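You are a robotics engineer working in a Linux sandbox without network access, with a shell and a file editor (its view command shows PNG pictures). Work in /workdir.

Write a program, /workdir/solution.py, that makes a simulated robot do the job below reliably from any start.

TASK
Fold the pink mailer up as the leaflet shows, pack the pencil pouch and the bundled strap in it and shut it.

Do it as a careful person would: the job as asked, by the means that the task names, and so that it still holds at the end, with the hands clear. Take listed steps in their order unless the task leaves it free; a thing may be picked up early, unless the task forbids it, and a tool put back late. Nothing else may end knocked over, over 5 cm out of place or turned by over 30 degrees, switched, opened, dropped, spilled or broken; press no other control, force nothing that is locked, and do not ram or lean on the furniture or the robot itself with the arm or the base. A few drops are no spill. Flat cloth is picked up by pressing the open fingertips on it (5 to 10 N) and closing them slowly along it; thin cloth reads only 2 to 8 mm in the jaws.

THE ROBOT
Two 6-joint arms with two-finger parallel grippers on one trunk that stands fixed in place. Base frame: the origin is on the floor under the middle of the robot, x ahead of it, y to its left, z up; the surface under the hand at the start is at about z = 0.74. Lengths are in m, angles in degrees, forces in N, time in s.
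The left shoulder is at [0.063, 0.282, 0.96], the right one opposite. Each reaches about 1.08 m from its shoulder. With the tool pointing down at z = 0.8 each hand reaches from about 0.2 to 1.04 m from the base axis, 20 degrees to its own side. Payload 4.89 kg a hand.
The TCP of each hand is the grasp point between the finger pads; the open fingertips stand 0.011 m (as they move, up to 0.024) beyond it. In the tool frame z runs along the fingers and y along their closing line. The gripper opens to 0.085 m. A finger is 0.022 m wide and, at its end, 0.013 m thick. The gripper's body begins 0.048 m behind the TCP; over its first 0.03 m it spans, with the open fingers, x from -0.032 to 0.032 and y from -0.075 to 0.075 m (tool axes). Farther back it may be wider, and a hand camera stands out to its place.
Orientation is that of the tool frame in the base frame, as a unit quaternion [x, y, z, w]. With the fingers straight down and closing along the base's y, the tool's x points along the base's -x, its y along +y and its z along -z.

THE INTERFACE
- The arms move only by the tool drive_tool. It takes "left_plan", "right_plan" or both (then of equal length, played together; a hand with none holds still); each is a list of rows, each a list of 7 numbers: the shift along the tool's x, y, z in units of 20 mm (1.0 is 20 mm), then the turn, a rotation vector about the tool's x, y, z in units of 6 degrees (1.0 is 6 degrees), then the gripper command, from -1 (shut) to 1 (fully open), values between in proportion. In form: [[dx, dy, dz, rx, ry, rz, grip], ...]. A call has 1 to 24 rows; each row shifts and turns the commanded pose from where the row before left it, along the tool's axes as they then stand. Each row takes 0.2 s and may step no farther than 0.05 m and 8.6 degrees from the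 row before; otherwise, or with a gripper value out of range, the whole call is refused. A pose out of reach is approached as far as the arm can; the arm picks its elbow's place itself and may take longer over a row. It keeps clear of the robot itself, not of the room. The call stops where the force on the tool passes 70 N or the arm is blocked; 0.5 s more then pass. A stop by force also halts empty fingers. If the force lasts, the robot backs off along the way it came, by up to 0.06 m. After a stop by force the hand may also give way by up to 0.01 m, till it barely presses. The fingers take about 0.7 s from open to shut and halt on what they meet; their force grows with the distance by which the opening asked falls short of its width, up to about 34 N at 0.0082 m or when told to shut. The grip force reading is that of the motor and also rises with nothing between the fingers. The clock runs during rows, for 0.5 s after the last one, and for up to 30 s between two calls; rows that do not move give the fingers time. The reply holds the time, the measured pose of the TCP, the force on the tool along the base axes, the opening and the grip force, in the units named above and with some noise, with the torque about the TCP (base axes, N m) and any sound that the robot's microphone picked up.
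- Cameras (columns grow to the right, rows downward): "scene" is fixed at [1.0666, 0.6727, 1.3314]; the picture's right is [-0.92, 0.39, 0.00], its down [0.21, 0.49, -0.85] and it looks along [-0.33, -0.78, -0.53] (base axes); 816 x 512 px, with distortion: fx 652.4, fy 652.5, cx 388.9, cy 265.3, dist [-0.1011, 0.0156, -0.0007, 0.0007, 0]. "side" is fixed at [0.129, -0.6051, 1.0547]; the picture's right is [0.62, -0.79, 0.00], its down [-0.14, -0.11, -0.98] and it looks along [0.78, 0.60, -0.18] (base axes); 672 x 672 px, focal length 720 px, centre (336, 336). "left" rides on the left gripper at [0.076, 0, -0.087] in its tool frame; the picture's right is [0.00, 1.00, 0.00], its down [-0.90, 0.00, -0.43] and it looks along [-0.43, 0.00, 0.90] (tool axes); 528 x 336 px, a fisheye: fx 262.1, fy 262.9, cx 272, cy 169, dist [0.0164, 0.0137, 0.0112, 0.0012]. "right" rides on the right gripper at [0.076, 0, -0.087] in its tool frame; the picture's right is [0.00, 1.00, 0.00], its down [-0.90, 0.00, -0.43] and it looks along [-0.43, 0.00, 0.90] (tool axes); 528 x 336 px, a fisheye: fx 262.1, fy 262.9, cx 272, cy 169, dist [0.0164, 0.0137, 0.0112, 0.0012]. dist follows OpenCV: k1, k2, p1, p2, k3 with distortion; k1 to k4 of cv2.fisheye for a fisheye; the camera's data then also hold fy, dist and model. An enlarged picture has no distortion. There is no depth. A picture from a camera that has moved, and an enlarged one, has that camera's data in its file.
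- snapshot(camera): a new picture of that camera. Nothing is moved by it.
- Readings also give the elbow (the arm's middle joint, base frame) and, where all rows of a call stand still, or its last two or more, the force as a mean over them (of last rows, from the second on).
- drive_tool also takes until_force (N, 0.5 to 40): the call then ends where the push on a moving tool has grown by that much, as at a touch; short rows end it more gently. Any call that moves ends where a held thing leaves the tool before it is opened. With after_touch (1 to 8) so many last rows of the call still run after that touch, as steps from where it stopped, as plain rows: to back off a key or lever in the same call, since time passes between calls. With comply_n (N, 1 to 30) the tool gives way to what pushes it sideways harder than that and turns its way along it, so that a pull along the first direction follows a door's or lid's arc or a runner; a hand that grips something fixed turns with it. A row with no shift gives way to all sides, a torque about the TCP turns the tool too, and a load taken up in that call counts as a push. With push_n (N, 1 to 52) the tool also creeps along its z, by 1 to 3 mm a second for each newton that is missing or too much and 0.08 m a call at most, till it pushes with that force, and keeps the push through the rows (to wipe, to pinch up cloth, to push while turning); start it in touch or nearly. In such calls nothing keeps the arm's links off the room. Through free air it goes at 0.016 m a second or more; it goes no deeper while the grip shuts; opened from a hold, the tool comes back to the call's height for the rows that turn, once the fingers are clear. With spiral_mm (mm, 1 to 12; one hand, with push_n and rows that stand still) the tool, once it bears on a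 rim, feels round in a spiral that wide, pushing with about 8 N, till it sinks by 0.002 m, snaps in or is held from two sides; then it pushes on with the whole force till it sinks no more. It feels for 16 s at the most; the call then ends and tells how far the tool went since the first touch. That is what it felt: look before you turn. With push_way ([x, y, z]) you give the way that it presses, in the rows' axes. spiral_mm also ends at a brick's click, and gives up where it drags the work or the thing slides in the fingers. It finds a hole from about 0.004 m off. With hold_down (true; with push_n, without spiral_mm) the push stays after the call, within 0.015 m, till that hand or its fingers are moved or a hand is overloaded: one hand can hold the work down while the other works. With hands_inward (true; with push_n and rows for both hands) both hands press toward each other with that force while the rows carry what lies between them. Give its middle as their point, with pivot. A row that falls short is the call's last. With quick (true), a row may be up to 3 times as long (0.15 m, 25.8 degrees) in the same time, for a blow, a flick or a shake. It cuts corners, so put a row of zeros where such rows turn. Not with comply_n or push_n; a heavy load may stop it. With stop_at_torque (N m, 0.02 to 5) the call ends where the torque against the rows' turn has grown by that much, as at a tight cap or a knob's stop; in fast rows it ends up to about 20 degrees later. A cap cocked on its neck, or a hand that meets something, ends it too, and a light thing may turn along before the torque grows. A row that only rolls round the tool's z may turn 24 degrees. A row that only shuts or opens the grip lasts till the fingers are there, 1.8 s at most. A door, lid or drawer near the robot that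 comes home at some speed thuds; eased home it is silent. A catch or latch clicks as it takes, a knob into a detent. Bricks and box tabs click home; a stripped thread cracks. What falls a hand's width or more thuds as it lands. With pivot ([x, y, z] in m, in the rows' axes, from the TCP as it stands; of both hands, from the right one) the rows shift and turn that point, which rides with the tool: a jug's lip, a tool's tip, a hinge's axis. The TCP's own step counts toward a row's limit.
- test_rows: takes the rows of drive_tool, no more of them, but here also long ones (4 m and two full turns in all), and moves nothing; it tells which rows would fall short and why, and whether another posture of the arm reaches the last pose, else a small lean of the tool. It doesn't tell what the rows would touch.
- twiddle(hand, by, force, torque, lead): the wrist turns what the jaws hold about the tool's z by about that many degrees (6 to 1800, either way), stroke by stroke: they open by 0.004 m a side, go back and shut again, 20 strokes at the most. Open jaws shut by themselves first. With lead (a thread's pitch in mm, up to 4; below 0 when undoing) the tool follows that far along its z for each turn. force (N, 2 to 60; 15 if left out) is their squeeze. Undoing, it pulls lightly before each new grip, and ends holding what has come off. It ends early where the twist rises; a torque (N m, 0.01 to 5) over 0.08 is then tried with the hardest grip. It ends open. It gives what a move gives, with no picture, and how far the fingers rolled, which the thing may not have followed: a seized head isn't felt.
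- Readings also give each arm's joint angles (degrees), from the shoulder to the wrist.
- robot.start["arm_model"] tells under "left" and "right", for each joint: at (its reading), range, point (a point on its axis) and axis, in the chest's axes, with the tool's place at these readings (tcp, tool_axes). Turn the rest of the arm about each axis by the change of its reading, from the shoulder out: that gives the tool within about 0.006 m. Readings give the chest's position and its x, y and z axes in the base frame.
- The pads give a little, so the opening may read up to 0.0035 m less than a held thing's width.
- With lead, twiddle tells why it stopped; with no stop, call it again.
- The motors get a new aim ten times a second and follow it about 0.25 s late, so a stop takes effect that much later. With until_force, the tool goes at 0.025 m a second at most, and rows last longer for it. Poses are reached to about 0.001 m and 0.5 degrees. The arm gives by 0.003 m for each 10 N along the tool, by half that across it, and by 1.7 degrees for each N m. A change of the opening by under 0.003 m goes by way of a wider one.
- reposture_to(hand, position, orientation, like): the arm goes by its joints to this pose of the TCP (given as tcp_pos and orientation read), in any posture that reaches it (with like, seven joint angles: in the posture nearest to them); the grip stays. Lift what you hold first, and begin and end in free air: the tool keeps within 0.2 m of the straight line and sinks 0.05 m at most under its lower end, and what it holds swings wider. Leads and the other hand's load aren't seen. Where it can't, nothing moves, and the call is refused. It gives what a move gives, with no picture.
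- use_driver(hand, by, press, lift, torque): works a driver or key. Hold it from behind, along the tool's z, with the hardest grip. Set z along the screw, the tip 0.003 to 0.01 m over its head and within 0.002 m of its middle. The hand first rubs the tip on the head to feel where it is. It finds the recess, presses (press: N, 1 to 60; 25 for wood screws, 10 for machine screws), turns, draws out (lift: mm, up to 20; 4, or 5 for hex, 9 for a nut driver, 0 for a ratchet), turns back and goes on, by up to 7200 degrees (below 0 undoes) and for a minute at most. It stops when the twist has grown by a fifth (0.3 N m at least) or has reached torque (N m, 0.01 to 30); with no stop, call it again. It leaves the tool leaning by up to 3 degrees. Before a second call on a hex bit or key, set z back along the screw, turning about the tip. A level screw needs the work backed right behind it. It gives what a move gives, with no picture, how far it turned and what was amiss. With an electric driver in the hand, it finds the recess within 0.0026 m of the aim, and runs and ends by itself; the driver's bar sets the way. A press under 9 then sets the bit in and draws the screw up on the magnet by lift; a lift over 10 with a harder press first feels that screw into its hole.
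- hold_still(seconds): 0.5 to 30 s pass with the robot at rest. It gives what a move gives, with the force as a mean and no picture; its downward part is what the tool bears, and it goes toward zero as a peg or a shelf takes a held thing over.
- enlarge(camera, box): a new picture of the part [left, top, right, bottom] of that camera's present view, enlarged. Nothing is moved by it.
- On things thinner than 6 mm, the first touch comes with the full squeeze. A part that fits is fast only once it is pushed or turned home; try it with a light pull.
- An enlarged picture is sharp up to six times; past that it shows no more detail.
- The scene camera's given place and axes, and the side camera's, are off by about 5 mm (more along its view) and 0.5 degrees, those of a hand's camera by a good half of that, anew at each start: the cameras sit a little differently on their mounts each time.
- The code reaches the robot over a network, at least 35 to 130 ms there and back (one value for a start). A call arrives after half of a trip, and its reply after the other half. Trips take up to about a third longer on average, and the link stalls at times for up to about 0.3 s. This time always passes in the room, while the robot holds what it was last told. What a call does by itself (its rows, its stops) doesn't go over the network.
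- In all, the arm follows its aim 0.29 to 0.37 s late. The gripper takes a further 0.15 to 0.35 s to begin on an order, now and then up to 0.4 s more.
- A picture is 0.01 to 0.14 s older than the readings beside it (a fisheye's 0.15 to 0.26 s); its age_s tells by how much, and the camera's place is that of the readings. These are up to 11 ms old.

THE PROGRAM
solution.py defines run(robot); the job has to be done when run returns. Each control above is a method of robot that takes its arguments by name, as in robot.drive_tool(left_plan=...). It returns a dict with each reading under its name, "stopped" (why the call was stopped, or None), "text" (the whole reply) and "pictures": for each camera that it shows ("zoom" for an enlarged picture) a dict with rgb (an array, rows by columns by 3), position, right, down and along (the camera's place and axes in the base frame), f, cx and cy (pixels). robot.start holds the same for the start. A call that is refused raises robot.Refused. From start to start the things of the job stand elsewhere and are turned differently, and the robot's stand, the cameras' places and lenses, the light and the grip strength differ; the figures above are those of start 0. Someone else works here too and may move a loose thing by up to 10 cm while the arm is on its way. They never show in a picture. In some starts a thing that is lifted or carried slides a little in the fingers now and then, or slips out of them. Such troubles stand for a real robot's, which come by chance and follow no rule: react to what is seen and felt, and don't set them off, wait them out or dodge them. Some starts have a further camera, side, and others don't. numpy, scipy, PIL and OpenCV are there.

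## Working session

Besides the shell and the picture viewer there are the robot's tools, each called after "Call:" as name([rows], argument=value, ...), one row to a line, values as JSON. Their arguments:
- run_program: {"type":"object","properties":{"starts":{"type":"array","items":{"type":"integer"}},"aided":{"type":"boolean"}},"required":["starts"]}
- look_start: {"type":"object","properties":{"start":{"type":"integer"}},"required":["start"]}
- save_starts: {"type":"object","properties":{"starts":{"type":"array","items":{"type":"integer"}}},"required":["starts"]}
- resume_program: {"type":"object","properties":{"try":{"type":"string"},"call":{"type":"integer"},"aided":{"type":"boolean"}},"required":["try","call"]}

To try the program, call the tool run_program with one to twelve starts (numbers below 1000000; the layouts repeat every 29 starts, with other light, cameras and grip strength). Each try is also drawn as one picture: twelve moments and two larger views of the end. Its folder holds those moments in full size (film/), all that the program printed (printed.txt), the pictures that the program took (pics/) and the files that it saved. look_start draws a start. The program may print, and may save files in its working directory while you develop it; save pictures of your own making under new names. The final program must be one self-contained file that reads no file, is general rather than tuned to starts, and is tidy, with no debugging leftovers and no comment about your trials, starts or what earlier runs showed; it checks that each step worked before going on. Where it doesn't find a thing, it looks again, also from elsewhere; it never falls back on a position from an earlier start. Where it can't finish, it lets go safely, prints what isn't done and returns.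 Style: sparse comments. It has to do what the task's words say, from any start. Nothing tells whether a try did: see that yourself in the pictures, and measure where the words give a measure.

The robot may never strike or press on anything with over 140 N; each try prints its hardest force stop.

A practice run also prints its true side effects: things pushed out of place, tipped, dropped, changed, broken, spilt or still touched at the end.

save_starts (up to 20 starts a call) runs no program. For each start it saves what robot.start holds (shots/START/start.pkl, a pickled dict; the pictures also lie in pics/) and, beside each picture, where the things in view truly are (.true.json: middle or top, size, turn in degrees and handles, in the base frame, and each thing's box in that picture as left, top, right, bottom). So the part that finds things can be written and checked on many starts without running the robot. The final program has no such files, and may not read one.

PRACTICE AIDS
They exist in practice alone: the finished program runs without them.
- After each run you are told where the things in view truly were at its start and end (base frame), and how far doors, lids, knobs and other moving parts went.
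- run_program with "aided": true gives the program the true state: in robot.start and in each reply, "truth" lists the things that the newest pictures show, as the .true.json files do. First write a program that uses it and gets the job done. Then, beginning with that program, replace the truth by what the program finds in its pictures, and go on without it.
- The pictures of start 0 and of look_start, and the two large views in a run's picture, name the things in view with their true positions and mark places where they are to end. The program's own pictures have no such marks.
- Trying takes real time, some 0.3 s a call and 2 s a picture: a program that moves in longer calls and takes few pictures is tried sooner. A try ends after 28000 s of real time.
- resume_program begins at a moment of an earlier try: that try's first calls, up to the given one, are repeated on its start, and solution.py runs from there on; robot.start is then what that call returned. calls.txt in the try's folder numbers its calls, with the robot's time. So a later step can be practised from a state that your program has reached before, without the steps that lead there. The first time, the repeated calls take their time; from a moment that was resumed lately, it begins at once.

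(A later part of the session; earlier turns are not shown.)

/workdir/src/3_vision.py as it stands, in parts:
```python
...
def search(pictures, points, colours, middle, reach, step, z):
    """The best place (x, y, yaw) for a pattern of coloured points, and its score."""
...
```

Call:
run_program(starts=[2,8,14,10], aided=true)

```text
start 2: the program ran to its end; ended at 394 s after 186 calls; force stops 0; side effects: order box front is still touched; order box left roll is still touched; order box left inner is still touched; picture: runs/066_start2/film.png
truly, at the start (base frame, m): pink mailer middle [0.642, -0.134, 0.741], turned -98.0 degrees; pencil pouch middle [0.853, 0.101, 0.749], turned 6.0 degrees; pink mailer inside top [0.646, -0.135, 0.743], turned -98.0 degrees; bundled strap middle [0.89, -0.322, 0.748], turned 102.0 degrees; pink mailer left inner wall middle [0.669, 0.049, 0.741], turned to 0.0 degrees (shut 90.0, open 0.0); pink mailer right front ear middle [0.544, -0.232, 0.741], turned to -0.0 degrees (shut 90.0, open 0.0); pink mailer left wall top middle [0.664, 0.017, 0.741], turned to 0.0 degrees (shut 90.0, open 0.0); pink mailer right wall top middle [0.619, -0.286, 0.741], turned to 0.0 degrees (shut 90.0, open 0.0); pink mailer right inner wall middle [0.614, -0.318, 0.741], turned to 0.0 degrees (shut 90.0, open 0.0); pink mailer right outer wall middle [0.624, -0.253, 0.741], turned to -0.0 degrees (shut 90.0, open 0.0); pink mailer left outer wall middle [0.659, -0.015, 0.741], turned to -0.0 degrees (shut 90.0, open 0.0); pink mailer front wall middle [0.559, -0.122, 0.741], turned to 0.0 degrees (shut 90.0, open 0.0); pink mailer left front ear middle [0.577, -0.012, 0.741], turned to -0.0 degrees (shut 90.0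, open 0.0); pink mailer left back ear middle [0.739, -0.036, 0.741], turned to 0.0 degrees (shut 90.0, open 0.0); pink mailer right back ear middle [0.706, -0.256, 0.741], turned to 0.0 degrees (shut 90.0, open 0.0); pivot pin middle [0.665, -0.47, 0.763], turned -90.0 degrees
truly, at the end (base frame, m): pink mailer middle [0.614, -0.093, 0.742], turned -89.0 degrees; pencil pouch middle [0.853, 0.101, 0.749], turned 6.0 degrees; pink mailer inside top [0.618, -0.093, 0.743], turned -89.0 degrees; bundled strap middle [0.89, -0.322, 0.748], turned 102.0 degrees; pink mailer left inner wall middle [0.612, 0.0, 0.799], turned to 38.0 degrees (shut 90.0, open 0.0); pink mailer left back ear middle [0.644, -0.003, 0.771], turned to 84.7 degrees (shut 90.0, open 0.0); pink mailer left outer wall middle [0.612, 0.015, 0.765], turned to 53.2 degrees (shut 90.0, open 0.0); pink mailer left wall top middle [0.612, 0.03, 0.791], turned to 78.4 degrees (shut 90.0, open 0.0); pink mailer left front ear middle [0.581, -0.005, 0.771], turned to 85.2 degrees (shut 90.0, open 0.0); pink mailer front wall middle [0.559, -0.094, 0.771], turned to 87.1 degrees (shut 90.0, open 0.0); pink mailer right front ear middle [0.584, -0.182, 0.771], turned to 89.4 degrees (shut 90.0, open 0.0); pink mailer right wall top middle [0.616, -0.181, 0.801], turned to 91.4 degrees (shut 90.0, open 0.0); pink mailer right inner wall middle [0.616, -0.177, 0.771], turned to 87.9 degrees (shut 90.0, open 0.0); pink mailer right outer wall middle [0.616, -0.184, 0.771], turned to 89.5 degrees (shut 90.0, open 0.0); pink mailer left lid wing middle [0.671, 0.009, 0.853], turned to 1.3 degrees (shut 90.0, open 0.0); pink mailer back wall middle [0.67, -0.092, 0.771], turned to 87.4 degrees (shut 90.0, open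 0.0)
truly, parts that move: pink mailer left inner wall turns from 90 (shut) to 0 (open) degrees: 0 at the start, 0 to 38 on the way, 38 at the end; pink mailer right front ear turns from 90 (shut) to 0 (open) degrees: -0 at the start, -1.2 to 158.5 on the way, 89.4 at the end; pink mailer left wall top turns from 90 (shut) to 0 (open) degrees: 0 at the start, 0 to 98.7 on the way, 78.4 at the end; pink mailer right wall top turns from 90 (shut) to 0 (open) degrees: 0 at the start, 0 to 93.3 on the way, 91.4 at the end; pink mailer right inner wall turns from 90 (shut) to 0 (open) degrees: 0 at the start, 0 to 108.5 on the way, 87.9 at the end; pink mailer right outer wall turns from 90 (shut) to 0 (open) degrees: -0 at the start, -0 to 90.4 on the way, 89.5 at the end; pink mailer left outer wall turns from 90 (shut) to 0 (open) degrees: -0 at the start, -0.1 to 90.4 on the way, 53.2 at the end; pink mailer front wall turns from 90 (shut) to 0 (open) degrees: 0 at the start, 0 to 94.1 on the way, 87.1 at the end
TROUBLE #182 the left hand did not get to its place ['second_side:1047', 'roll_side:1020', 'go:616', 'both:613'] box -3.6 -0.4 y-0.1 t0 | f=87 b=87 lfe=85 lbe=85 lo=53 lt=79 li=38 rfe=89 ro=90 rt=91 ri=88

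start 8: the program ran to its end; ended at 708 s after 331 calls; force stops 0; side effects: none; picture: runs/066_start8/film.png
truly, at the start (base frame, m): pink mailer middle [0.716, -0.015, 0.741], turned -83.0 degrees; pencil pouch middle [0.991, 0.156, 0.749], turned 84.0 degrees; pink mailer inside top [0.72, -0.014, 0.743], turned -83.0 degrees; bundled strap middle [0.885, -0.3, 0.748], turned 175.0 degrees; pink mailer left front ear middle [0.621, 0.085, 0.741], turned to -0.0 degrees (shut 90.0, open 0.0); pivot pin middle [0.715, -0.42, 0.763], turned -90.0 degrees; pink mailer left inner wall middle [0.693, 0.17, 0.741], turned to 0.0 degrees (shut 90.0, open 0.0); pink mailer left wall top middle [0.697, 0.138, 0.741], turned to 0.0 degrees (shut 90.0, open 0.0); pink mailer left outer wall middle [0.701, 0.105, 0.741], turned to -0.0 degrees (shut 90.0, open 0.0); return spring middle [0.785, -0.42, 0.755], turned -90.0 degrees; pink mailer right inner wall middle [0.74, -0.199, 0.741], turned to 0.0 degrees (shut 90.0, open 0.0); ball grip middle [0.715, -0.505, 0.758], turned -90.0 degrees; pink mailer right front ear middle [0.649, -0.135, 0.741], turned to -0.0 degrees (shut 90.0, open 0.0); pink mailer right wall top middle [0.736, -0.167, 0.741], turned to 0.0 degrees (shut 90.0, open 0.0); press ram middle [0.865, -0.42, 0.791], turned -90.0 degrees; pink mailer front wall middle [0.634, -0.025, 0.741], turned to 0.0 degrees (shut 90.0, open 0.0)
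truly, at the end (base frame, m): pink mailer middle [0.66, -0.021, 0.741], turned -90.0 degrees; pencil pouch middle [0.653, -0.024, 0.752], turned 91.0 degrees; pink mailer inside top [0.664, -0.021, 0.743], turned -90.0 degrees; bundled strap middle [0.653, -0.022, 0.769], turned -89.0 degrees; pink mailer left wall top middle [0.66, 0.066, 0.8], turned to 92.3 degrees (shut 90.0, open 0.0); pink mailer right wall top middle [0.66, -0.109, 0.8], turned to 91.0 degrees (shut 90.0, open 0.0); pink mailer left outer wall middle [0.66, 0.07, 0.771], turned to 89.5 degrees (shut 90.0, open 0.0); pink mailer left front ear middle [0.627, 0.066, 0.771], turned to 89.4 degrees (shut 90.0, open 0.0); pink mailer right outer wall middle [0.66, -0.112, 0.771], turned to 89.5 degrees (shut 90.0, open 0.0); pink mailer right front ear middle [0.628, -0.109, 0.771], turned to 89.4 degrees (shut 90.0, open 0.0); pink mailer left lid wing middle [0.66, 0.058, 0.777], turned to 91.1 degrees (shut 90.0, open 0.0); pink mailer left inner wall middle [0.66, 0.063, 0.771], turned to 87.0 degrees (shut 90.0, open 0.0); pink mailer right lid wing middle [0.661, -0.101, 0.777], turned to 89.7 degrees (shut 90.0, open 0.0); pink mailer right inner wall middle [0.66, -0.105, 0.771], turned to 88.3 degrees (shut 90.0, open 0.0); pink mailer left back ear middle [0.689, 0.066, 0.769], turned to 89.5 degrees (shut 90.0, open 0.0); pink mailer right back ear middle [0.69, -0.109, 0.769], turned to 89.5 degrees (shut 90.0, open 0.0)
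truly, parts that move: pink mailer left front ear turns from 90 (shut) to 0 (open) degrees: -0 at the start, -1.2 to 160.1 on the way, 89.4 at the end; pink mailer left inner wall turns from 90 (shut) to 0 (open) degrees: 0 at the start, 0 to 102.4 on the way, 87 at the end; pink mailer left wall top turns from 90 (shut) to 0 (open) degrees: 0 at the start, 0 to 94.5 on the way, 92.3 at the end; pink mailer left outer wall turns from 90 (shut) to 0 (open) degrees: -0 at the start, -0.1 to 90.4 on the way, 89.5 at the end; pink mailer right inner wall turns from 90 (shut) to 0 (open) degrees: 0 at the start, 0 to 109.2 on the way, 88.3 at the end; pink mailer right front ear turns from 90 (shut) to 0 (open) degrees: -0 at the start, -1.2 to 151.2 on the way, 89.4 at the end; pink mailer right wall top turns from 90 (shut) to 0 (open) degrees: 0 at the start, 0 to 94.1 on the way, 91 at the end; pink mailer front wall turns from 90 (shut) to 0 (open) degrees: 0 at the start, 0 to 97.9 on the way, 86.2 at the end
done box -1.4 -2.7 y-0.4 t0 | lfe=89 lbe=90 lw=91 lo=90 lt=92 li=87 rfe=89 rbe=90 rw=90 ro=90 rt=91 ri=88 wing z [0.777, 0.777]

start 14: the program ran to its end; ended at 387 s after 183 calls; force stops 0; side effects: none; picture: runs/066_start14/film.png
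truly, at the start (base frame, m): pink mailer middle [0.594, -0.061, 0.741], turned -59.0 degrees; pencil pouch middle [0.602, 0.24, 0.749], turned 114.0 degrees; pink mailer inside top [0.598, -0.059, 0.743], turned -59.0 degrees; bundled strap middle [0.925, -0.064, 0.748], turned 174.0 degrees; pink mailer right front ear middle [0.581, -0.199, 0.741], turned to -0.0 degrees (shut 90.0, open 0.0); pink mailer right wall top middle [0.673, -0.193, 0.741], turned to 0.0 degrees (shut 90.0, open 0.0); pink mailer right outer wall middle [0.656, -0.165, 0.741], turned to -0.0 degrees (shut 90.0, open 0.0); pink mailer right inner wall middle [0.689, -0.221, 0.741], turned to 0.0 degrees (shut 90.0, open 0.0); pink mailer front wall middle [0.523, -0.104, 0.741], turned to 0.0 degrees (shut 90.0, open 0.0); pink mailer right back ear middle [0.722, -0.115, 0.741], turned to 0.0 degrees (shut 90.0, open 0.0); pink mailer left lid wing middle [0.685, 0.111, 0.741], turned to 0.0 degrees (shut 90.0, open 0.0); leaflet middle [0.852, 0.251, 0.873], turned -42.0 degrees; pink mailer left back ear middle [0.608, 0.076, 0.741], turned to 0.0 degrees (shut 90.0, open 0.0); pink mailer left inner wall middle [0.499, 0.098, 0.741], turned to 0.0 degrees (shut 90.0, open 0.0); pink mailer back wall middle [0.666, -0.018, 0.741], turned to -0.0 degrees (shut 90.0, open 0.0); pink mailer left wall top middle [0.516, 0.07, 0.741], turned to 0.0 degrees (shut 90.0, open 0.0)
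truly, at the end (base frame, m): pink mailer middle [0.534, -0.052, 0.741], turned -76.0 degrees; pencil pouch middle [0.602, 0.24, 0.749], turned 114.0 degrees; pink mailer inside top [0.538, -0.051, 0.743], turned -76.0 degrees; bundled strap middle [0.925, -0.064, 0.748], turned 174.0 degrees; pink mailer right wall top middle [0.565, -0.175, 0.791], turned to 49.0 degrees (shut 90.0, open 0.0); pink mailer right lid wing middle [0.625, -0.133, 0.852], turned to 0.2 degrees (shut 90.0, open 0.0); pink mailer right inner wall middle [0.558, -0.149, 0.806], turned to 55.0 degrees (shut 90.0, open 0.0); pink mailer left lid wing middle [0.576, 0.063, 0.853], turned to 1.3 degrees (shut 90.0, open 0.0); pink mailer left inner wall middle [0.489, 0.128, 0.743], turned to 0.2 degrees (shut 90.0, open 0.0); pink mailer left wall top middle [0.497, 0.097, 0.742], turned to 0.4 degrees (shut 90.0, open 0.0); pink mailer right outer wall middle [0.56, -0.158, 0.765], turned to 51.2 degrees (shut 90.0, open 0.0); pink mailer right front ear middle [0.514, -0.151, 0.776], turned to 79.1 degrees (shut 90.0, open 0.0); pink mailer left front ear middle [0.47, 0.028, 0.776], turned to 76.9 degrees (shut 90.0, open 0.0); pink mailer right back ear middle [0.59, -0.132, 0.773], turned to 80.1 degrees (shut 90.0, open 0.0); pink mailer left outer wall middle [0.505, 0.065, 0.742], turned to 0.8 degrees (shut 90.0, open 0.0); pink mailer left back ear middle [0.546, 0.046, 0.773], turned to 77.5 degrees (shut 90.0, open 0.0)
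truly, parts that move: pink mailer right front ear turns from 90 (shut) to 0 (open) degrees: -0 at the start, -1.1 to 153.9 on the way, 79.1 at the end; pink mailer right wall top turns from 90 (shut) to 0 (open) degrees: 0 at the start, 0 to 89.8 on the way, 49 at the end; pink mailer right outer wall turns from 90 (shut) to 0 (open) degrees: -0 at the start, -0.1 to 90.7 on the way, 51.2 at the end; pink mailer right inner wall turns from 90 (shut) to 0 (open) degrees: 0 at the start, 0 to 93.6 on the way, 55 at the end; pink mailer front wall turns from 90 (shut) to 0 (open) degrees: 0 at the start, 0 to 95.9 on the way, 83 at the end; pink mailer right back ear turns from 90 (shut) to 0 (open) degrees: 0 at the start, -29.9 to 145.6 on the way, 80.1 at the end; pink mailer left lid wing turns from 90 (shut) to 0 (open) degrees: 0 at the start, 0 to 2.2 on the way, 1.3 at the end; pink mailer left back ear turns from 90 (shut) to 0 (open) degrees: 0 at the start, -29.9 to 150.5 on the way, 77.5 at the end
TROUBLE #179 the right outer panel is folded by only 52 degrees ['first_side:1042', 'require:724'] box 0.1 -1.0 y0.2 t0 | lfe=77 lbe=78 rfe=79 rbe=80 ro=51 rt=49 ri=55

start 10: the program ran to its end; ended at 685 s after 319 calls; force stops 0; side effects: none; picture: runs/066_start10/film.png
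truly, at the start (base frame, m): pink mailer middle [0.638, -0.105, 0.741], turned -21.0 degrees; pencil pouch middle [0.589, 0.25, 0.749], turned 11.0 degrees; pink mailer inside top [0.639, -0.101, 0.743], turned -21.0 degrees; bundled strap middle [0.905, -0.102, 0.748], turned 78.0 degrees; pink mailer front wall middle [0.608, -0.183, 0.741], turned to 0.0 degrees (shut 90.0, open 0.0); pink mailer right front ear middle [0.712, -0.222, 0.741], turned to -0.0 degrees (shut 90.0, open 0.0); leaflet middle [0.837, 0.279, 0.873], turned -42.0 degrees; pink mailer right outer wall middle [0.75, -0.148, 0.741], turned to -0.0 degrees (shut 90.0, open 0.0); pink mailer right wall top middle [0.781, -0.16, 0.741], turned to 0.0 degrees (shut 90.0, open 0.0); pink mailer left front ear middle [0.505, -0.142, 0.741], turned to -0.0 degrees (shut 90.0, open 0.0); pink mailer right inner wall middle [0.811, -0.172, 0.741], turned to 0.0 degrees (shut 90.0, open 0.0); pink mailer tuck flap middle [0.726, 0.122, 0.741], turned to -0.0 degrees (shut 90.0, open 0.0); pivot pin middle [0.838, -0.322, 0.763], turned -45.0 degrees; pink mailer left lid wing middle [0.603, 0.086, 0.741], turned to 0.0 degrees (shut 90.0, open 0.0); pink mailer left outer wall middle [0.525, -0.062, 0.741], turned to -0.0 degrees (shut 90.0, open 0.0); pink mailer back wall middle [0.668, -0.027, 0.741], turned to -0.0 degrees (shut 90.0, open 0.0)
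truly, at the end (base frame, m): pink mailer middle [0.548, -0.058, 0.741], turned -74.0 degrees; pencil pouch middle [0.544, -0.062, 0.752], turned -74.0 degrees; pink mailer inside top [0.552, -0.056, 0.743], turned -74.0 degrees; bundled strap middle [0.543, -0.061, 0.769], turned 106.0 degrees; pink mailer right wall top middle [0.572, -0.142, 0.8], turned to 91.4 degrees (shut 90.0, open 0.0); pink mailer left wall top middle [0.525, 0.027, 0.8], turned to 91.1 degrees (shut 90.0, open 0.0); pink mailer right outer wall middle [0.573, -0.145, 0.771], turned to 89.5 degrees (shut 90.0, open 0.0); pink mailer right front ear middle [0.541, -0.151, 0.771], turned to 89.4 degrees (shut 90.0, open 0.0); pink mailer left outer wall middle [0.524, 0.03, 0.771], turned to 89.5 degrees (shut 90.0, open 0.0); pink mailer left front ear middle [0.494, 0.018, 0.771], turned to 89.4 degrees (shut 90.0, open 0.0); pink mailer right lid wing middle [0.571, -0.134, 0.777], turned to 90.0 degrees (shut 90.0, open 0.0); pink mailer right inner wall middle [0.571, -0.138, 0.771], turned to 87.9 degrees (shut 90.0, open 0.0); pink mailer left lid wing middle [0.528, 0.02, 0.777], turned to 89.0 degrees (shut 90.0, open 0.0); pink mailer left inner wall middle [0.526, 0.023, 0.771], turned to 88.2 degrees (shut 90.0, open 0.0); pink mailer right back ear middle [0.601, -0.134, 0.769], turned to 89.5 degrees (shut 90.0, open 0.0); pink mailer left back ear middle [0.554, 0.035, 0.769], turned to 89.5 degrees (shut 90.0, open 0.0)
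truly, parts that move: pink mailer front wall turns from 90 (shut) to 0 (open) degrees: 0 at the start, 0 to 96.5 on the way, 85.8 at the end; pink mailer right front ear turns from 90 (shut) to 0 (open) degrees: -0 at the start, -1.2 to 153.3 on the way, 89.4 at the end; pink mailer right outer wall turns from 90 (shut) to 0 (open) degrees: -0 at the start, -0.2 to 90.4 on the way, 89.5 at the end; pink mailer right wall top turns from 90 (shut) to 0 (open) degrees: 0 at the start, 0 to 93.7 on the way, 91.4 at the end; pink mailer left front ear turns from 90 (shut) to 0 (open) degrees: -0 at the start, -1.2 to 152.6 on the way, 89.4 at the end; pink mailer right inner wall turns from 90 (shut) to 0 (open) degrees: 0 at the start, 0 to 109.1 on the way, 87.9 at the end; pink mailer tuck flap turns from 90 (shut) to 0 (open) degrees: -0 at the start, -0 to 114.8 on the way, 87.8 at the end; pink mailer left lid wing turns from 90 (shut) to 0 (open) degrees: 0 at the start, 0 to 171.7 on the way, 89 at the end
done box -0.6 -0.4 y-0.3 t0 | lfe=89 lbe=90 lw=89 lo=90 lt=91 li=88 rfe=89 rbe=90 rw=90 ro=90 rt=91 ri=88 wing z [0.777, 0.777]
```

```bash
cd /workdir; cat > dev/g.sh <<'E'
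# g.sh RUN PATTERN [DROP-regex] [width]: matching log lines, short
grep -E "$2" /workdir/runs/$1*/log.txt | sed -E 's/^ +//; s/#([0-9]+) [^ ]*\/([a-z_]+:[0-9]+)/#\1 \2/; s/(L[0-9]+) [^ ]*\/([a-z_]+:[0-9]+)/\1 \2/; s/\. +/ /g; s/\.\]/]/g; s/\[ +/[/g; s/stopped in row.*/STOP/; s/box //; s/ +$//' | sed -E "s/ (${3:-zzz})=[-0-9()]+//g" | cut -c1-${4:-160}
E
bash dev/g.sh 066_start2 "raise_side|roll_side|SEE.*(clasp|hold_front)|TEXT" "lfe|rfe" | tail -32; echo;  bash dev/g.sh 066_start14 "raise_side|roll_side|clasp" "lfe|lbe"
```

```text
SEE #84 L10 hold_front:914 True [0.94, 0.94] 1.8 -0.1 y0.2 t0 | f=87 b=80 lbe=-12
SEE #108 L13 hold_front:914 True [0.86, 0.86] -0.5 -0.4 y0.3 t0 | f=87 b=74 rbe=75
SEE #143 L16 clasp_ears:973 True [0.93, 0.93] 1.5 -0.2 y0.3 t0 | f=89 b=88 lbe=90 rbe=75
#144 raise_side:995 l [-89 5 30] w2.6 F [0 0 0] -0.5 -0.2 y0.3 t8 | f=89 b=88 lbe=90
#145 raise_side:996 r [161 -4 12] w0.2 F [0 -0 -0] -0.5 -0.2 y0.3 t8 | f=89 b=88 lbe=90 ro=4
#146 raise_side:997 l [-84 8 13] w2.9 F [-1 -1 4] 3.5 2.8 y0.2 t2 | f=89 lbe=90 rbe=76 ro=23 rt=12 ri=10
#147 raise_side:998 r [144 -2 40] w0.2 F [1 -0 -1] 2.6 3.8 y0.2 t1 | f=88 lbe=90 rbe=83 ro=46
#148 raise_side:999 r [97 -3 89] w0.2 F [1 0 -0] 3.5 2.8 y-0.4 t0 | f=88 lbe=90 rbe=90 ro=90 rt=6 ri=4
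#149 raise_side:1000 r [47 -1 60] w0.2 F [1 1 2] 2.5 2.8 y-0.1 t0 | f=88 b=87 lbe=90 rbe=90 ro=90 rt=84 ri=10
#150 roll_side:1012 r [75 -1 64] w62.7 F [-0 -1 1] 2.5 2.8 y-0.1 t0 | f=88 lbe=90 rbe=89 ro=84 rt=93 ri=9
#151 roll_side:1013 r [84 -2 19] w21.3 F [1 1 -0] 1.5 2.8 y-0.1 t0 | f=88 lbe=91 rbe=89 ro=89 rt=88 ri=77
#152 roll_side:1017 r [86 25 29] w19.1 F [-1 -4 6] 2.6 9.8 y4.0 t0 | f=89 lbe=90 rbe=90 ro=90 rt=76 ri=92
#153 roll_side:1020 r [85 26 21] w20.8 F [-1 1 18] 2.6 9.8 y4.0 t0 | f=89 lbe=90 rbe=90 ro=90 rt=75 ri=94
#154 roll_side:1021 r [89 26 19] w10.7 F [4 1 13] 1.6 9.8 y3.7 t0 | f=89 lbe=90 rbe=90 ro=90 rt=72 ri=108
#155 roll_side:1022 r [89 25 16] w13.0 F [3 -1 13] 2.6 8.8 y3.1 t0 | f=89 lbe=90 rbe=90 ro=90 rt=84 ri=96 click, click
#156 roll_side:1025 r [89 24 14] w13.0 F [2 -3 29] 1.6 8.8 y3.1 t0 | f=89 lbe=90 rbe=90 ro=90 rt=93 ri=87
#157 roll_side:1027 r [89 26 18] w13.0 F [1 -0 -0] 2.6 5.8 y1.8 t0 | f=89 b=87 lbe=90 rbe=89 ro=90 rt=92 ri=88
#158 roll_side:1028 r [89 25 19] w40.0 F [-0 0 0] 2.6 5.8 y1.5 t0 | f=89 b=87 lbe=90 rbe=89 ro=90 rt=92 ri=88
#159 roll_side:1029 r [89 25 102] w40.0 F [-0 0 -0] 2.6 4.8 y0.9 t0 | f=89 lbe=90 rbe=89 ro=90 rt=92 ri=88
SEE #172 L18 hold_front:914 True [0.85, 0.85] -3.6 -0.4 y0.6 t1 | f=88 b=87 lbe=77(71) rbe=89 ro=90(87) rt=92(59) ri=88(90)
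#173 raise_side:995 r [38 -57 45] w2.9 F [0 0 0] 0.4 -0.5 y-0.4 t12 | f=88 b=87 rbe=89 ro=90 rt=92 ri=88
#174 raise_side:996 l [-161 -2 13] w0.0 F [-0 -0 0] 1.4 -0.5 y-0.1 t12 | f=88 b=87 lbe=77 rbe=89 ro=90 rt=92 ri=88
#175 raise_side:997 r [28 -56 34] w2.9 F [-1 0 3] -3.6 0.6 y0.2 t1 | f=87 b=87 lbe=77 lo=28 lt=8 li=7 rbe=89 ro=90 rt=92 ri=88
#176 raise_side:998 l [-147 -1 40] w0.0 F [-1 -0 -1] -3.6 0.6 y-0.1 t0 | f=87 lbe=82 lo=46 rbe=89 ro=90 rt=92 ri=88
#177 raise_side:999 l [-96 -3 87] w0.0 F [-2 1 -1] -3.6 -0.4 y0.5 t0 | f=87 lbe=90 lo=90 lt=8 li=6 rbe=89 ro=90 rt=92 ri=88
#178 raise_side:1000 l [-47 -2 61] w0.0 F [-1 1 1] -3.6 -0.4 y0.2 t0 | f=87 b=86 lbe=90 lo=90 lt=83 li=11 ro=90 rt=92 ri=88
#179 roll_side:1012 l [-74 -3 66] w61.9 F [-1 1 2] -3.6 -0.4 y0.2 t0 | f=86 lbe=84 lo=55 lt=77 li=6 ro=90 rt=92 ri=88
#180 roll_side:1013 l [-83 -0 24] w49.9 F [1 3 8] -2.6 0.6 y0.2 t0 | f=87 b=87 lbe=85 lo=57 lt=99 li=12 ro=90 rt=92 ri=88
#181 roll_side:1017 l [-83 24 39] w48.5 F [4 -0 24] -3.6 -0.4 y-0.1 t0 | f=87 b=87 lbe=84 lo=52 lt=98 li=16 ro=90 rt=91 ri=88
#182 roll_side:1020 l [-83 25 36] w48.8 F [5 -4 47] -3.6 -0.4 y-0.1 t0 | f=87 b=87 lbe=85 lo=53 lt=79 li=38 ro=90 rt=91 ri=88
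TROUBLE #182 the left hand did not get to its place ['second_side:1047', 'roll_side:1020', 'go:616', 'both:613'] -3.6 -0.4 y-0.1 t0 | f=87 b=87 lbe=85 lo=53 lt=
TEXT time: 393.9 left_tcp_pos: [0.623, -0.0136, 0.7918] left_orientation: [-0.017, 0.934, 0.001, 0.356] left_wrist_force: [-3.4, -5.1, 47.3] left_torque: [0.16,

#126 clasp_ears:959 r [29 -60 31] w3.1 F [0 -1 0] -0.7 -2.7 y0.2 t1 | f=81 b=80 rfe=79 rbe=74
#127 clasp_ears:961 l [-94 -25 84] w49.5 F [-0 -0 0] -0.7 -2.7 y0.2 t1 | f=81 b=80 rfe=79 rbe=74
#128 clasp_ears:961 l [-95 7 22] w49.5 F [0 -0 -1] -0.7 -2.7 y0.2 t1 | f=81 b=80 rfe=79 rbe=74
#129 clasp_ears:962 l [-88 7 20] w2.9 F [-2 1 0] -0.7 -2.7 y0.5 t1 | f=81 b=79 rfe=79 rbe=74
#130 clasp_ears:963 l [-88 7 20] w3.1 F [-2 3 0] -0.7 -2.7 y0.5 t1 | f=81 b=79 rfe=79 rbe=74
#131 clasp_ears:963 l [-88 7 20] w3.1 F [-2 2 -0] -0.7 -2.7 y0.5 t1 | f=81 b=79 rfe=79 rbe=74
#132 clasp_ears:964 r [31 -60 34] w49.9 F [1 -0 0] 0.1 -3.9 y0.2 t1 | f=81 b=79 rfe=79 rbe=74
#133 clasp_ears:964 r [59 -67 86] w49.9 F [-1 -0 -1] 1.0 -4.1 y0.5 t1 | f=81 b=79 rfe=79 rbe=74
#134 clasp_ears:970 l [-88 7 19] w3.1 F [2 1 5] 1.0 -4.1 y0.1 t1 | f=81 b=79 rfe=79 rbe=74
#135 clasp_ears:970 l [-87 7 18] w3.1 F [0 -4 9] 0.3 -2.9 y0.5 t0 | f=81 b=80 rfe=79 rbe=74
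#136 clasp_ears:970 l [-87 6 16] w3.0 F [1 -5 10] 0.3 -2.9 y0.5 t0 | f=82 b=82 rfe=79 rbe=74
#137 clasp_ears:970 l [-87 7 13] w3.0 F [-1 -4 11] 0.3 -2.9 y0.2 t0 | f=84 b=86 rfe=79 rbe=74
#138 clasp_ears:971 l [-88 6 14] w3.0 F [-0 -0 1] -0.7 -2.7 y0.5 t0 | f=84 b=86 rfe=79 rbe=74
#139 clasp_ears:973 r [222 -33 169] w0.0 F [1 0 0] -0.7 -2.7 y0.2 t0 | f=84 b=86 rfe=79 rbe=74
SEE #141 L16 clasp_ears:973 True [0.82, 0.82] 0.1 -0.3 y-0.1 t0 | f=84(87) b=86 rfe=79(75) rbe=74
#142 raise_side:995 l [-91 7 31] w3.0 F [1 0 -0] -2.4 -1.7 y-0.1 t8 | f=84 b=86 rfe=79
#143 raise_side:996 r [161 2 12] w0.0 F [0 -0 1] -2.6 -2.7 y-0.2 t8 | f=84 b=86 rbe=74
#144 raise_side:997 l [-86 9 14] w3.1 F [0 -0 2] 1.8 -1.7 y-0.7 t1 | f=84 rfe=79 rbe=75 ro=26 rt=9 ri=7
#145 raise_side:998 r [147 -3 41] w0.0 F [1 0 -2] 1.8 -1.7 y-0.7 t2 | f=84 rfe=79 rbe=80 ro=41
#146 raise_side:999 r [95 -2 87] w0.0 F [0 0 0] 0.3 -3.4 y-2.0 t0 | f=84 rfe=90 rbe=90 ro=90 rt=6 ri=4
#147 raise_side:1000 r [48 -1 59] w0.0 F [0 -1 2] 0.6 -2.5 y-1.1 t0 | b=86 rfe=90 rbe=90 ro=90 rt=84 ri=12
#148 roll_side:1012 r [75 -2 66] w62.6 F [0 1 1] 0.8 -1.5 y-0.8 t0 | rfe=88 rbe=89 ro=85 rt=90 ri=10
#149 roll_side:1013 r [84 -2 22] w56.4 F [4 -2 5] -6.5 -1.7 y-1.1 t0 | f=84 b=86 rfe=93 rbe=94 ro=91 rt=86 ri=77
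#150 roll_side:1017 r [87 21 32] w55.5 F [6 1 7] -5.5 -2.0 y-1.7 t0 | f=83 b=86 rfe=92 rbe=94 ro=91 rt=83 ri=81
#151 roll_side:1020 r [87 21 20] w59.3 F [4 3 13] -3.6 -2.4 y-2.0 t0 | b=86 rfe=92 rbe=94 ro=91 rt=83 ri=81
#152 roll_side:1021 r [87 21 20] w59.6 F [-1 -2 14] -3.6 -2.4 y-2.1 t0 | b=86 rfe=92 rbe=90 ro=90 rt=84 ri=80
#153 roll_side:1022 r [88 21 20] w58.0 F [4 -4 15] -2.6 -2.7 y-2.1 t0 | b=85 rfe=91 rbe=92 ro=90 rt=81 ri=84
#154 roll_side:1020 r [88 21 19] w57.5 F [11 -3 26] -2.6 -2.7 y-2.1 t0 | b=85 rfe=93 rbe=94 ro=91 rt=81 ri=84
#155 roll_side:1021 r [88 21 19] w58.1 F [9 -4 24] -2.6 -2.7 y-2.1 t0 | b=85 rfe=93 rbe=94 ro=91 rt=81 ri=84
#156 roll_side:1022 r [88 21 19] w58.6 F [5 -2 26] -2.6 -2.7 y-2.0 t0 | b=85 rfe=92 rbe=93 ro=91 rt=82 ri=84
#157 roll_side:1020 r [88 21 19] w58.6 F [8 -3 32] -2.6 -2.7 y-2.0 t0 | b=85 rfe=92 rbe=93 ro=91 rt=82 ri=83
#158 roll_side:1021 r [88 21 19] w58.6 F [6 -2 32] -2.6 -2.7 y-2.0 t0 | b=85 rfe=92 rbe=93 ro=91 rt=82 ri=83
#159 roll_side:1022 r [89 20 18] w55.9 F [10 -2 31] -2.6 -2.7 y-1.7 t0 | b=85 rfe=92 rbe=94 ro=91 rt=78 ri=90
#160 roll_side:1020 r [88 21 18] w55.9 F [13 -5 25] -2.6 -2.7 y-1.7 t0 | b=85 rfe=93 rbe=94 ro=91 rt=78 ri=89
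#161 roll_side:1021 r [88 21 19] w55.9 F [9 -4 25] -2.6 -2.7 y-1.7 t0 | b=85 rfe=93 rbe=94 ro=91 rt=78 ri=89
#162 roll_side:1022 r [88 21 19] w56.6 F [7 1 26] -3.6 -2.4 y-1.7 t0 | b=85 rfe=92 rbe=94 ro=91 rt=78 ri=89
#163 roll_side:1020 r [87 21 20] w56.6 F [8 -1 2] -4.5 -2.2 y-1.7 t0 | f=83 b=85 rfe=93 rbe=94 ro=91 rt=78 ri=89
#164 roll_side:1021 r [88 21 21] w56.6 F [5 -1 1] -4.5 -2.2 y-1.7 t0 | f=83 b=85 rfe=92 rbe=94 ro=91 rt=78 ri=89
#165 roll_side:1022 r [88 22 21] w56.6 F [5 -2 3] -4.5 -2.2 y-1.7 t0 | f=83 rfe=92 rbe=94 ro=91 rt=78 ri=90
#166 roll_side:1020 r [87 21 19] w56.0 F [9 1 22] -4.5 -2.2 y-1.7 t0 | f=83 b=85 rfe=92 rbe=94 ro=91 rt=78 ri=89
#167 roll_side:1021 r [87 21 19] w56.6 F [4 0 22] -4.5 -2.2 y-1.7 t0 | f=83 rfe=92 rbe=93 ro=91 rt=78 ri=89
#168 roll_side:1022 r [89 21 19] w55.1 F [10 -2 26] -3.6 -2.4 y-1.7 t0 | f=83 rfe=92 rbe=94 ro=91 rt=76 ri=92
#169 roll_side:1025 r [88 20 18] w55.1 F [10 -3 42] -3.6 -2.4 y-1.7 t0 | f=83 rfe=92 rbe=94 ro=91 rt=76 ri=92
#170 roll_side:1027 r [89 19 19] w55.4 F [5 -1 2] -3.6 -2.4 y-2.1 t0 | f=83 rfe=92 rbe=94 ro=91 rt=76 ri=92
#171 roll_side:1028 r [89 19 20] w54.8 F [5 -1 3] -3.6 -2.4 y-2.1 t0 | f=83 rfe=92 rbe=94 ro=91 rt=75 ri=94
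#172 roll_side:1029 r [89 22 84] w41.4 F [0 1 0] 1.0 -0.5 y-0.1 t0 | rfe=81 rbe=83 ro=52 rt=49 ri=55  STOP
#173 roll_side:1029 r [87 21 98] w40.8 F [-0 -1 0] 1.0 -0.5 y-0.1 t0 | rfe=81 rbe=83 ro=51 rt=49 ri=55
```

```bash
cd /workdir
cat > dev/see.py <<'E'
import sys,glob,re,collections,numpy as np
D=collections.defaultdict(list)
for pat in sys.argv[1:]:
  for f in sorted(glob.glob('/workdir/runs/%s*/log.txt'%pat)):
    prev=None; seen=collections.Counter()
    for l in open(f):
        m=re.search(r'box (-?[\d.]+) (-?[\d.]+) y(-?[\d.]+)',l)
        if not m: continue
        e=[float(x) for x in m.groups()]
        if l.startswith('SEE #') and prev:
            w=re.sub(r':\d+','',l.split()[3]).split('/'); w='/'.join(w[-2:]); seen[w]+=1
            D[w[-26:]+str(min(seen[w],3))].append(prev+e)
        prev=e
np.set_printoptions(precision=1,suppress=True,linewidth=200)
for k,v in D.items():
    v=np.array(v); print('%-28s n%2d before mean'%(k,len(v)),v[:,:3].mean(0),'max',np.abs(v[:,:3]).max(0),' after mean',v[:,3:].mean(0),'max',np.abs(v[:,3:]).max(0))
E
python dev/see.py 064 065 066
```

```text
raise_front1                 n16 before mean [ 0.4  0.5 -0.1] max [1.1 1.6 0.7]  after mean [ 0.5  1.3 -0.1] max [2.8 2.4 0.6]
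raise_front2                 n16 before mean [0.9 3.  0. ] max [3.2 5.4 0.6]  after mean [0.1 0.3 0.1] max [3.3 2.3 1. ]
raise_front3                 n34 before mean [0.4 0.4 0.1] max [3.2 2.2 1.3]  after mean [ 0.3 -0.1  0. ] max [2.4 2.1 0.5]
carry1                       n12 before mean [ 0.2  0.8 -0. ] max [4.9 4.1 0.3]  after mean [ 0.  -0.4 -0.1] max [1.8 2.1 0.4]
raise_back1                  n12 before mean [ 1.6 -4.  -0.8] max [6.9 6.7 3. ]  after mean [-0.2 -0.9 -0.3] max [2.5 2.  1. ]
raise_back2                  n12 before mean [ 0.8 -1.8 -0.3] max [3.6 3.  2.4]  after mean [0.2 0.4 0. ] max [1.9 2.4 0.7]
raise_back3                  n12 before mean [ 0.1 -1.   0.3] max [1.9 4.  2.4]  after mean [-0.2 -0.2 -0.1] max [1.2 1.  0.5]
fold_ears/hold_front1        n12 before mean [-0.9  0.5 -0. ] max [3.3 1.5 0.3]  after mean [ 0.3 -0.  -0.2] max [1.8 1.1 0.7]
right_ears/fold_ears1        n12 before mean [-0.3 -0.1 -0.2] max [1.7 1.  0.6]  after mean [ 0.2 -0.1 -0.2] max [1.5 1.1 0.6]
right_ears1                  n12 before mean [ 0.1  1.4 -0.5] max [1.4 2.3 0.9]  after mean [-0.2 -0.1 -0.2] max [1.  0.8 0.4]
fold_ears/hold_front2        n12 before mean [ 0.6  0.2 -0. ] max [4.2 1.8 0.3]  after mean [-0.6 -0.4 -0.1] max [2.  2.  0.4]
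fold_ears1                   n11 before mean [-0.6 -0.2 -0.1] max [2.1 2.  0.8]  after mean [-0.9 -0.  -0.1] max [2.1 2.2 0.5]
first_side/nudge_back1       n11 before mean [-0.9 -0.1 -0.1] max [2.1 2.2 0.4]  after mean [-1.  -0.1 -0.2] max [2.  0.7 0.9]
first_side/clasp_ears1       n11 before mean [ 0.3 -0.3 -0. ] max [2.7 2.7 0.7]  after mean [ 0.4  0.1 -0.2] max [1.8 1.4 0.8]
first_side1                  n11 before mean [0.2 2.4 0.5] max [2.6 4.8 1.1]  after mean [ 0.2  0.  -0. ] max [1.2 1.  0.5]
second_side/hold_front1      n 9 before mean [-0.8  0.1 -0. ] max [3.1 0.8 0.5]  after mean [-1.7 -0.3  0. ] max [3.6 1.7 0.6]
second_side1                 n 8 before mean [-1.2  1.8 -0.6] max [2.7 3.9 1.6]  after mean [-0.1  0.2 -0.3] max [0.9 1.1 0.8]
pack1                        n 8 before mean [ 0.1 -0.3 -0.3] max [0.9 2.2 0.8]  after mean [ 0.2  0.1 -0.2] max [1.  1.1 0.8]
pack2                        n 8 before mean [ 0.2  0.1 -0.2] max [1.  1.1 0.8]  after mean [ 0.2  0.2 -0.3] max [1.  0.9 0.8]
first_flaps1                 n 8 before mean [ 0.9  0.9 -0.1] max [3.2 2.8 0.6]  after mean [-0.  -0.5 -0.2] max [4.  2.5 0.5]
first_flaps2                 n 8 before mean [ 0.6  0.2 -0.1] max [2.7 1.1 0.8]  after mean [-0.1  0.1 -0.2] max [1.7 0.8 0.9]
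close1                       n 6 before mean [ 0.6 -0.5 -0. ] max [1.4 2.6 0.2]  after mean [ 1.   0.6 -0.2] max [5.1 2.  1.3]
close2                       n 6 before mean [ 0.7  0.9 -0.2] max [4.1 2.3 1.3]  after mean [ 0.9  0.2 -0.1] max [3.8 1.  0.6]
close/shut1                  n 2 before mean [ 3.5  0.8 -0.5] max [3.7 2.7 0.8]  after mean [ 0.   0.6 -0.2] max [0.7 0.9 0.2]
shut/press_home1             n 5 before mean [-0.9  5.  -0.1] max [ 4.  27.7  0.7]  after mean [ 0.1 -0.9 -0.2] max [2.  2.7 0.4]
second_wing1                 n 2 before mean [0.3 0.  0.2] max [0.4 0.7 0.4]  after mean [-2.1 -1.1  0.1] max [6.2 3.4 0.7]
second_wing2                 n 2 before mean [-0.2 -0.3  0.1] max [0.2 1.4 0.1]  after mean [-0.3  0.1 -0.1] max [0.6 0.3 0.4]
```

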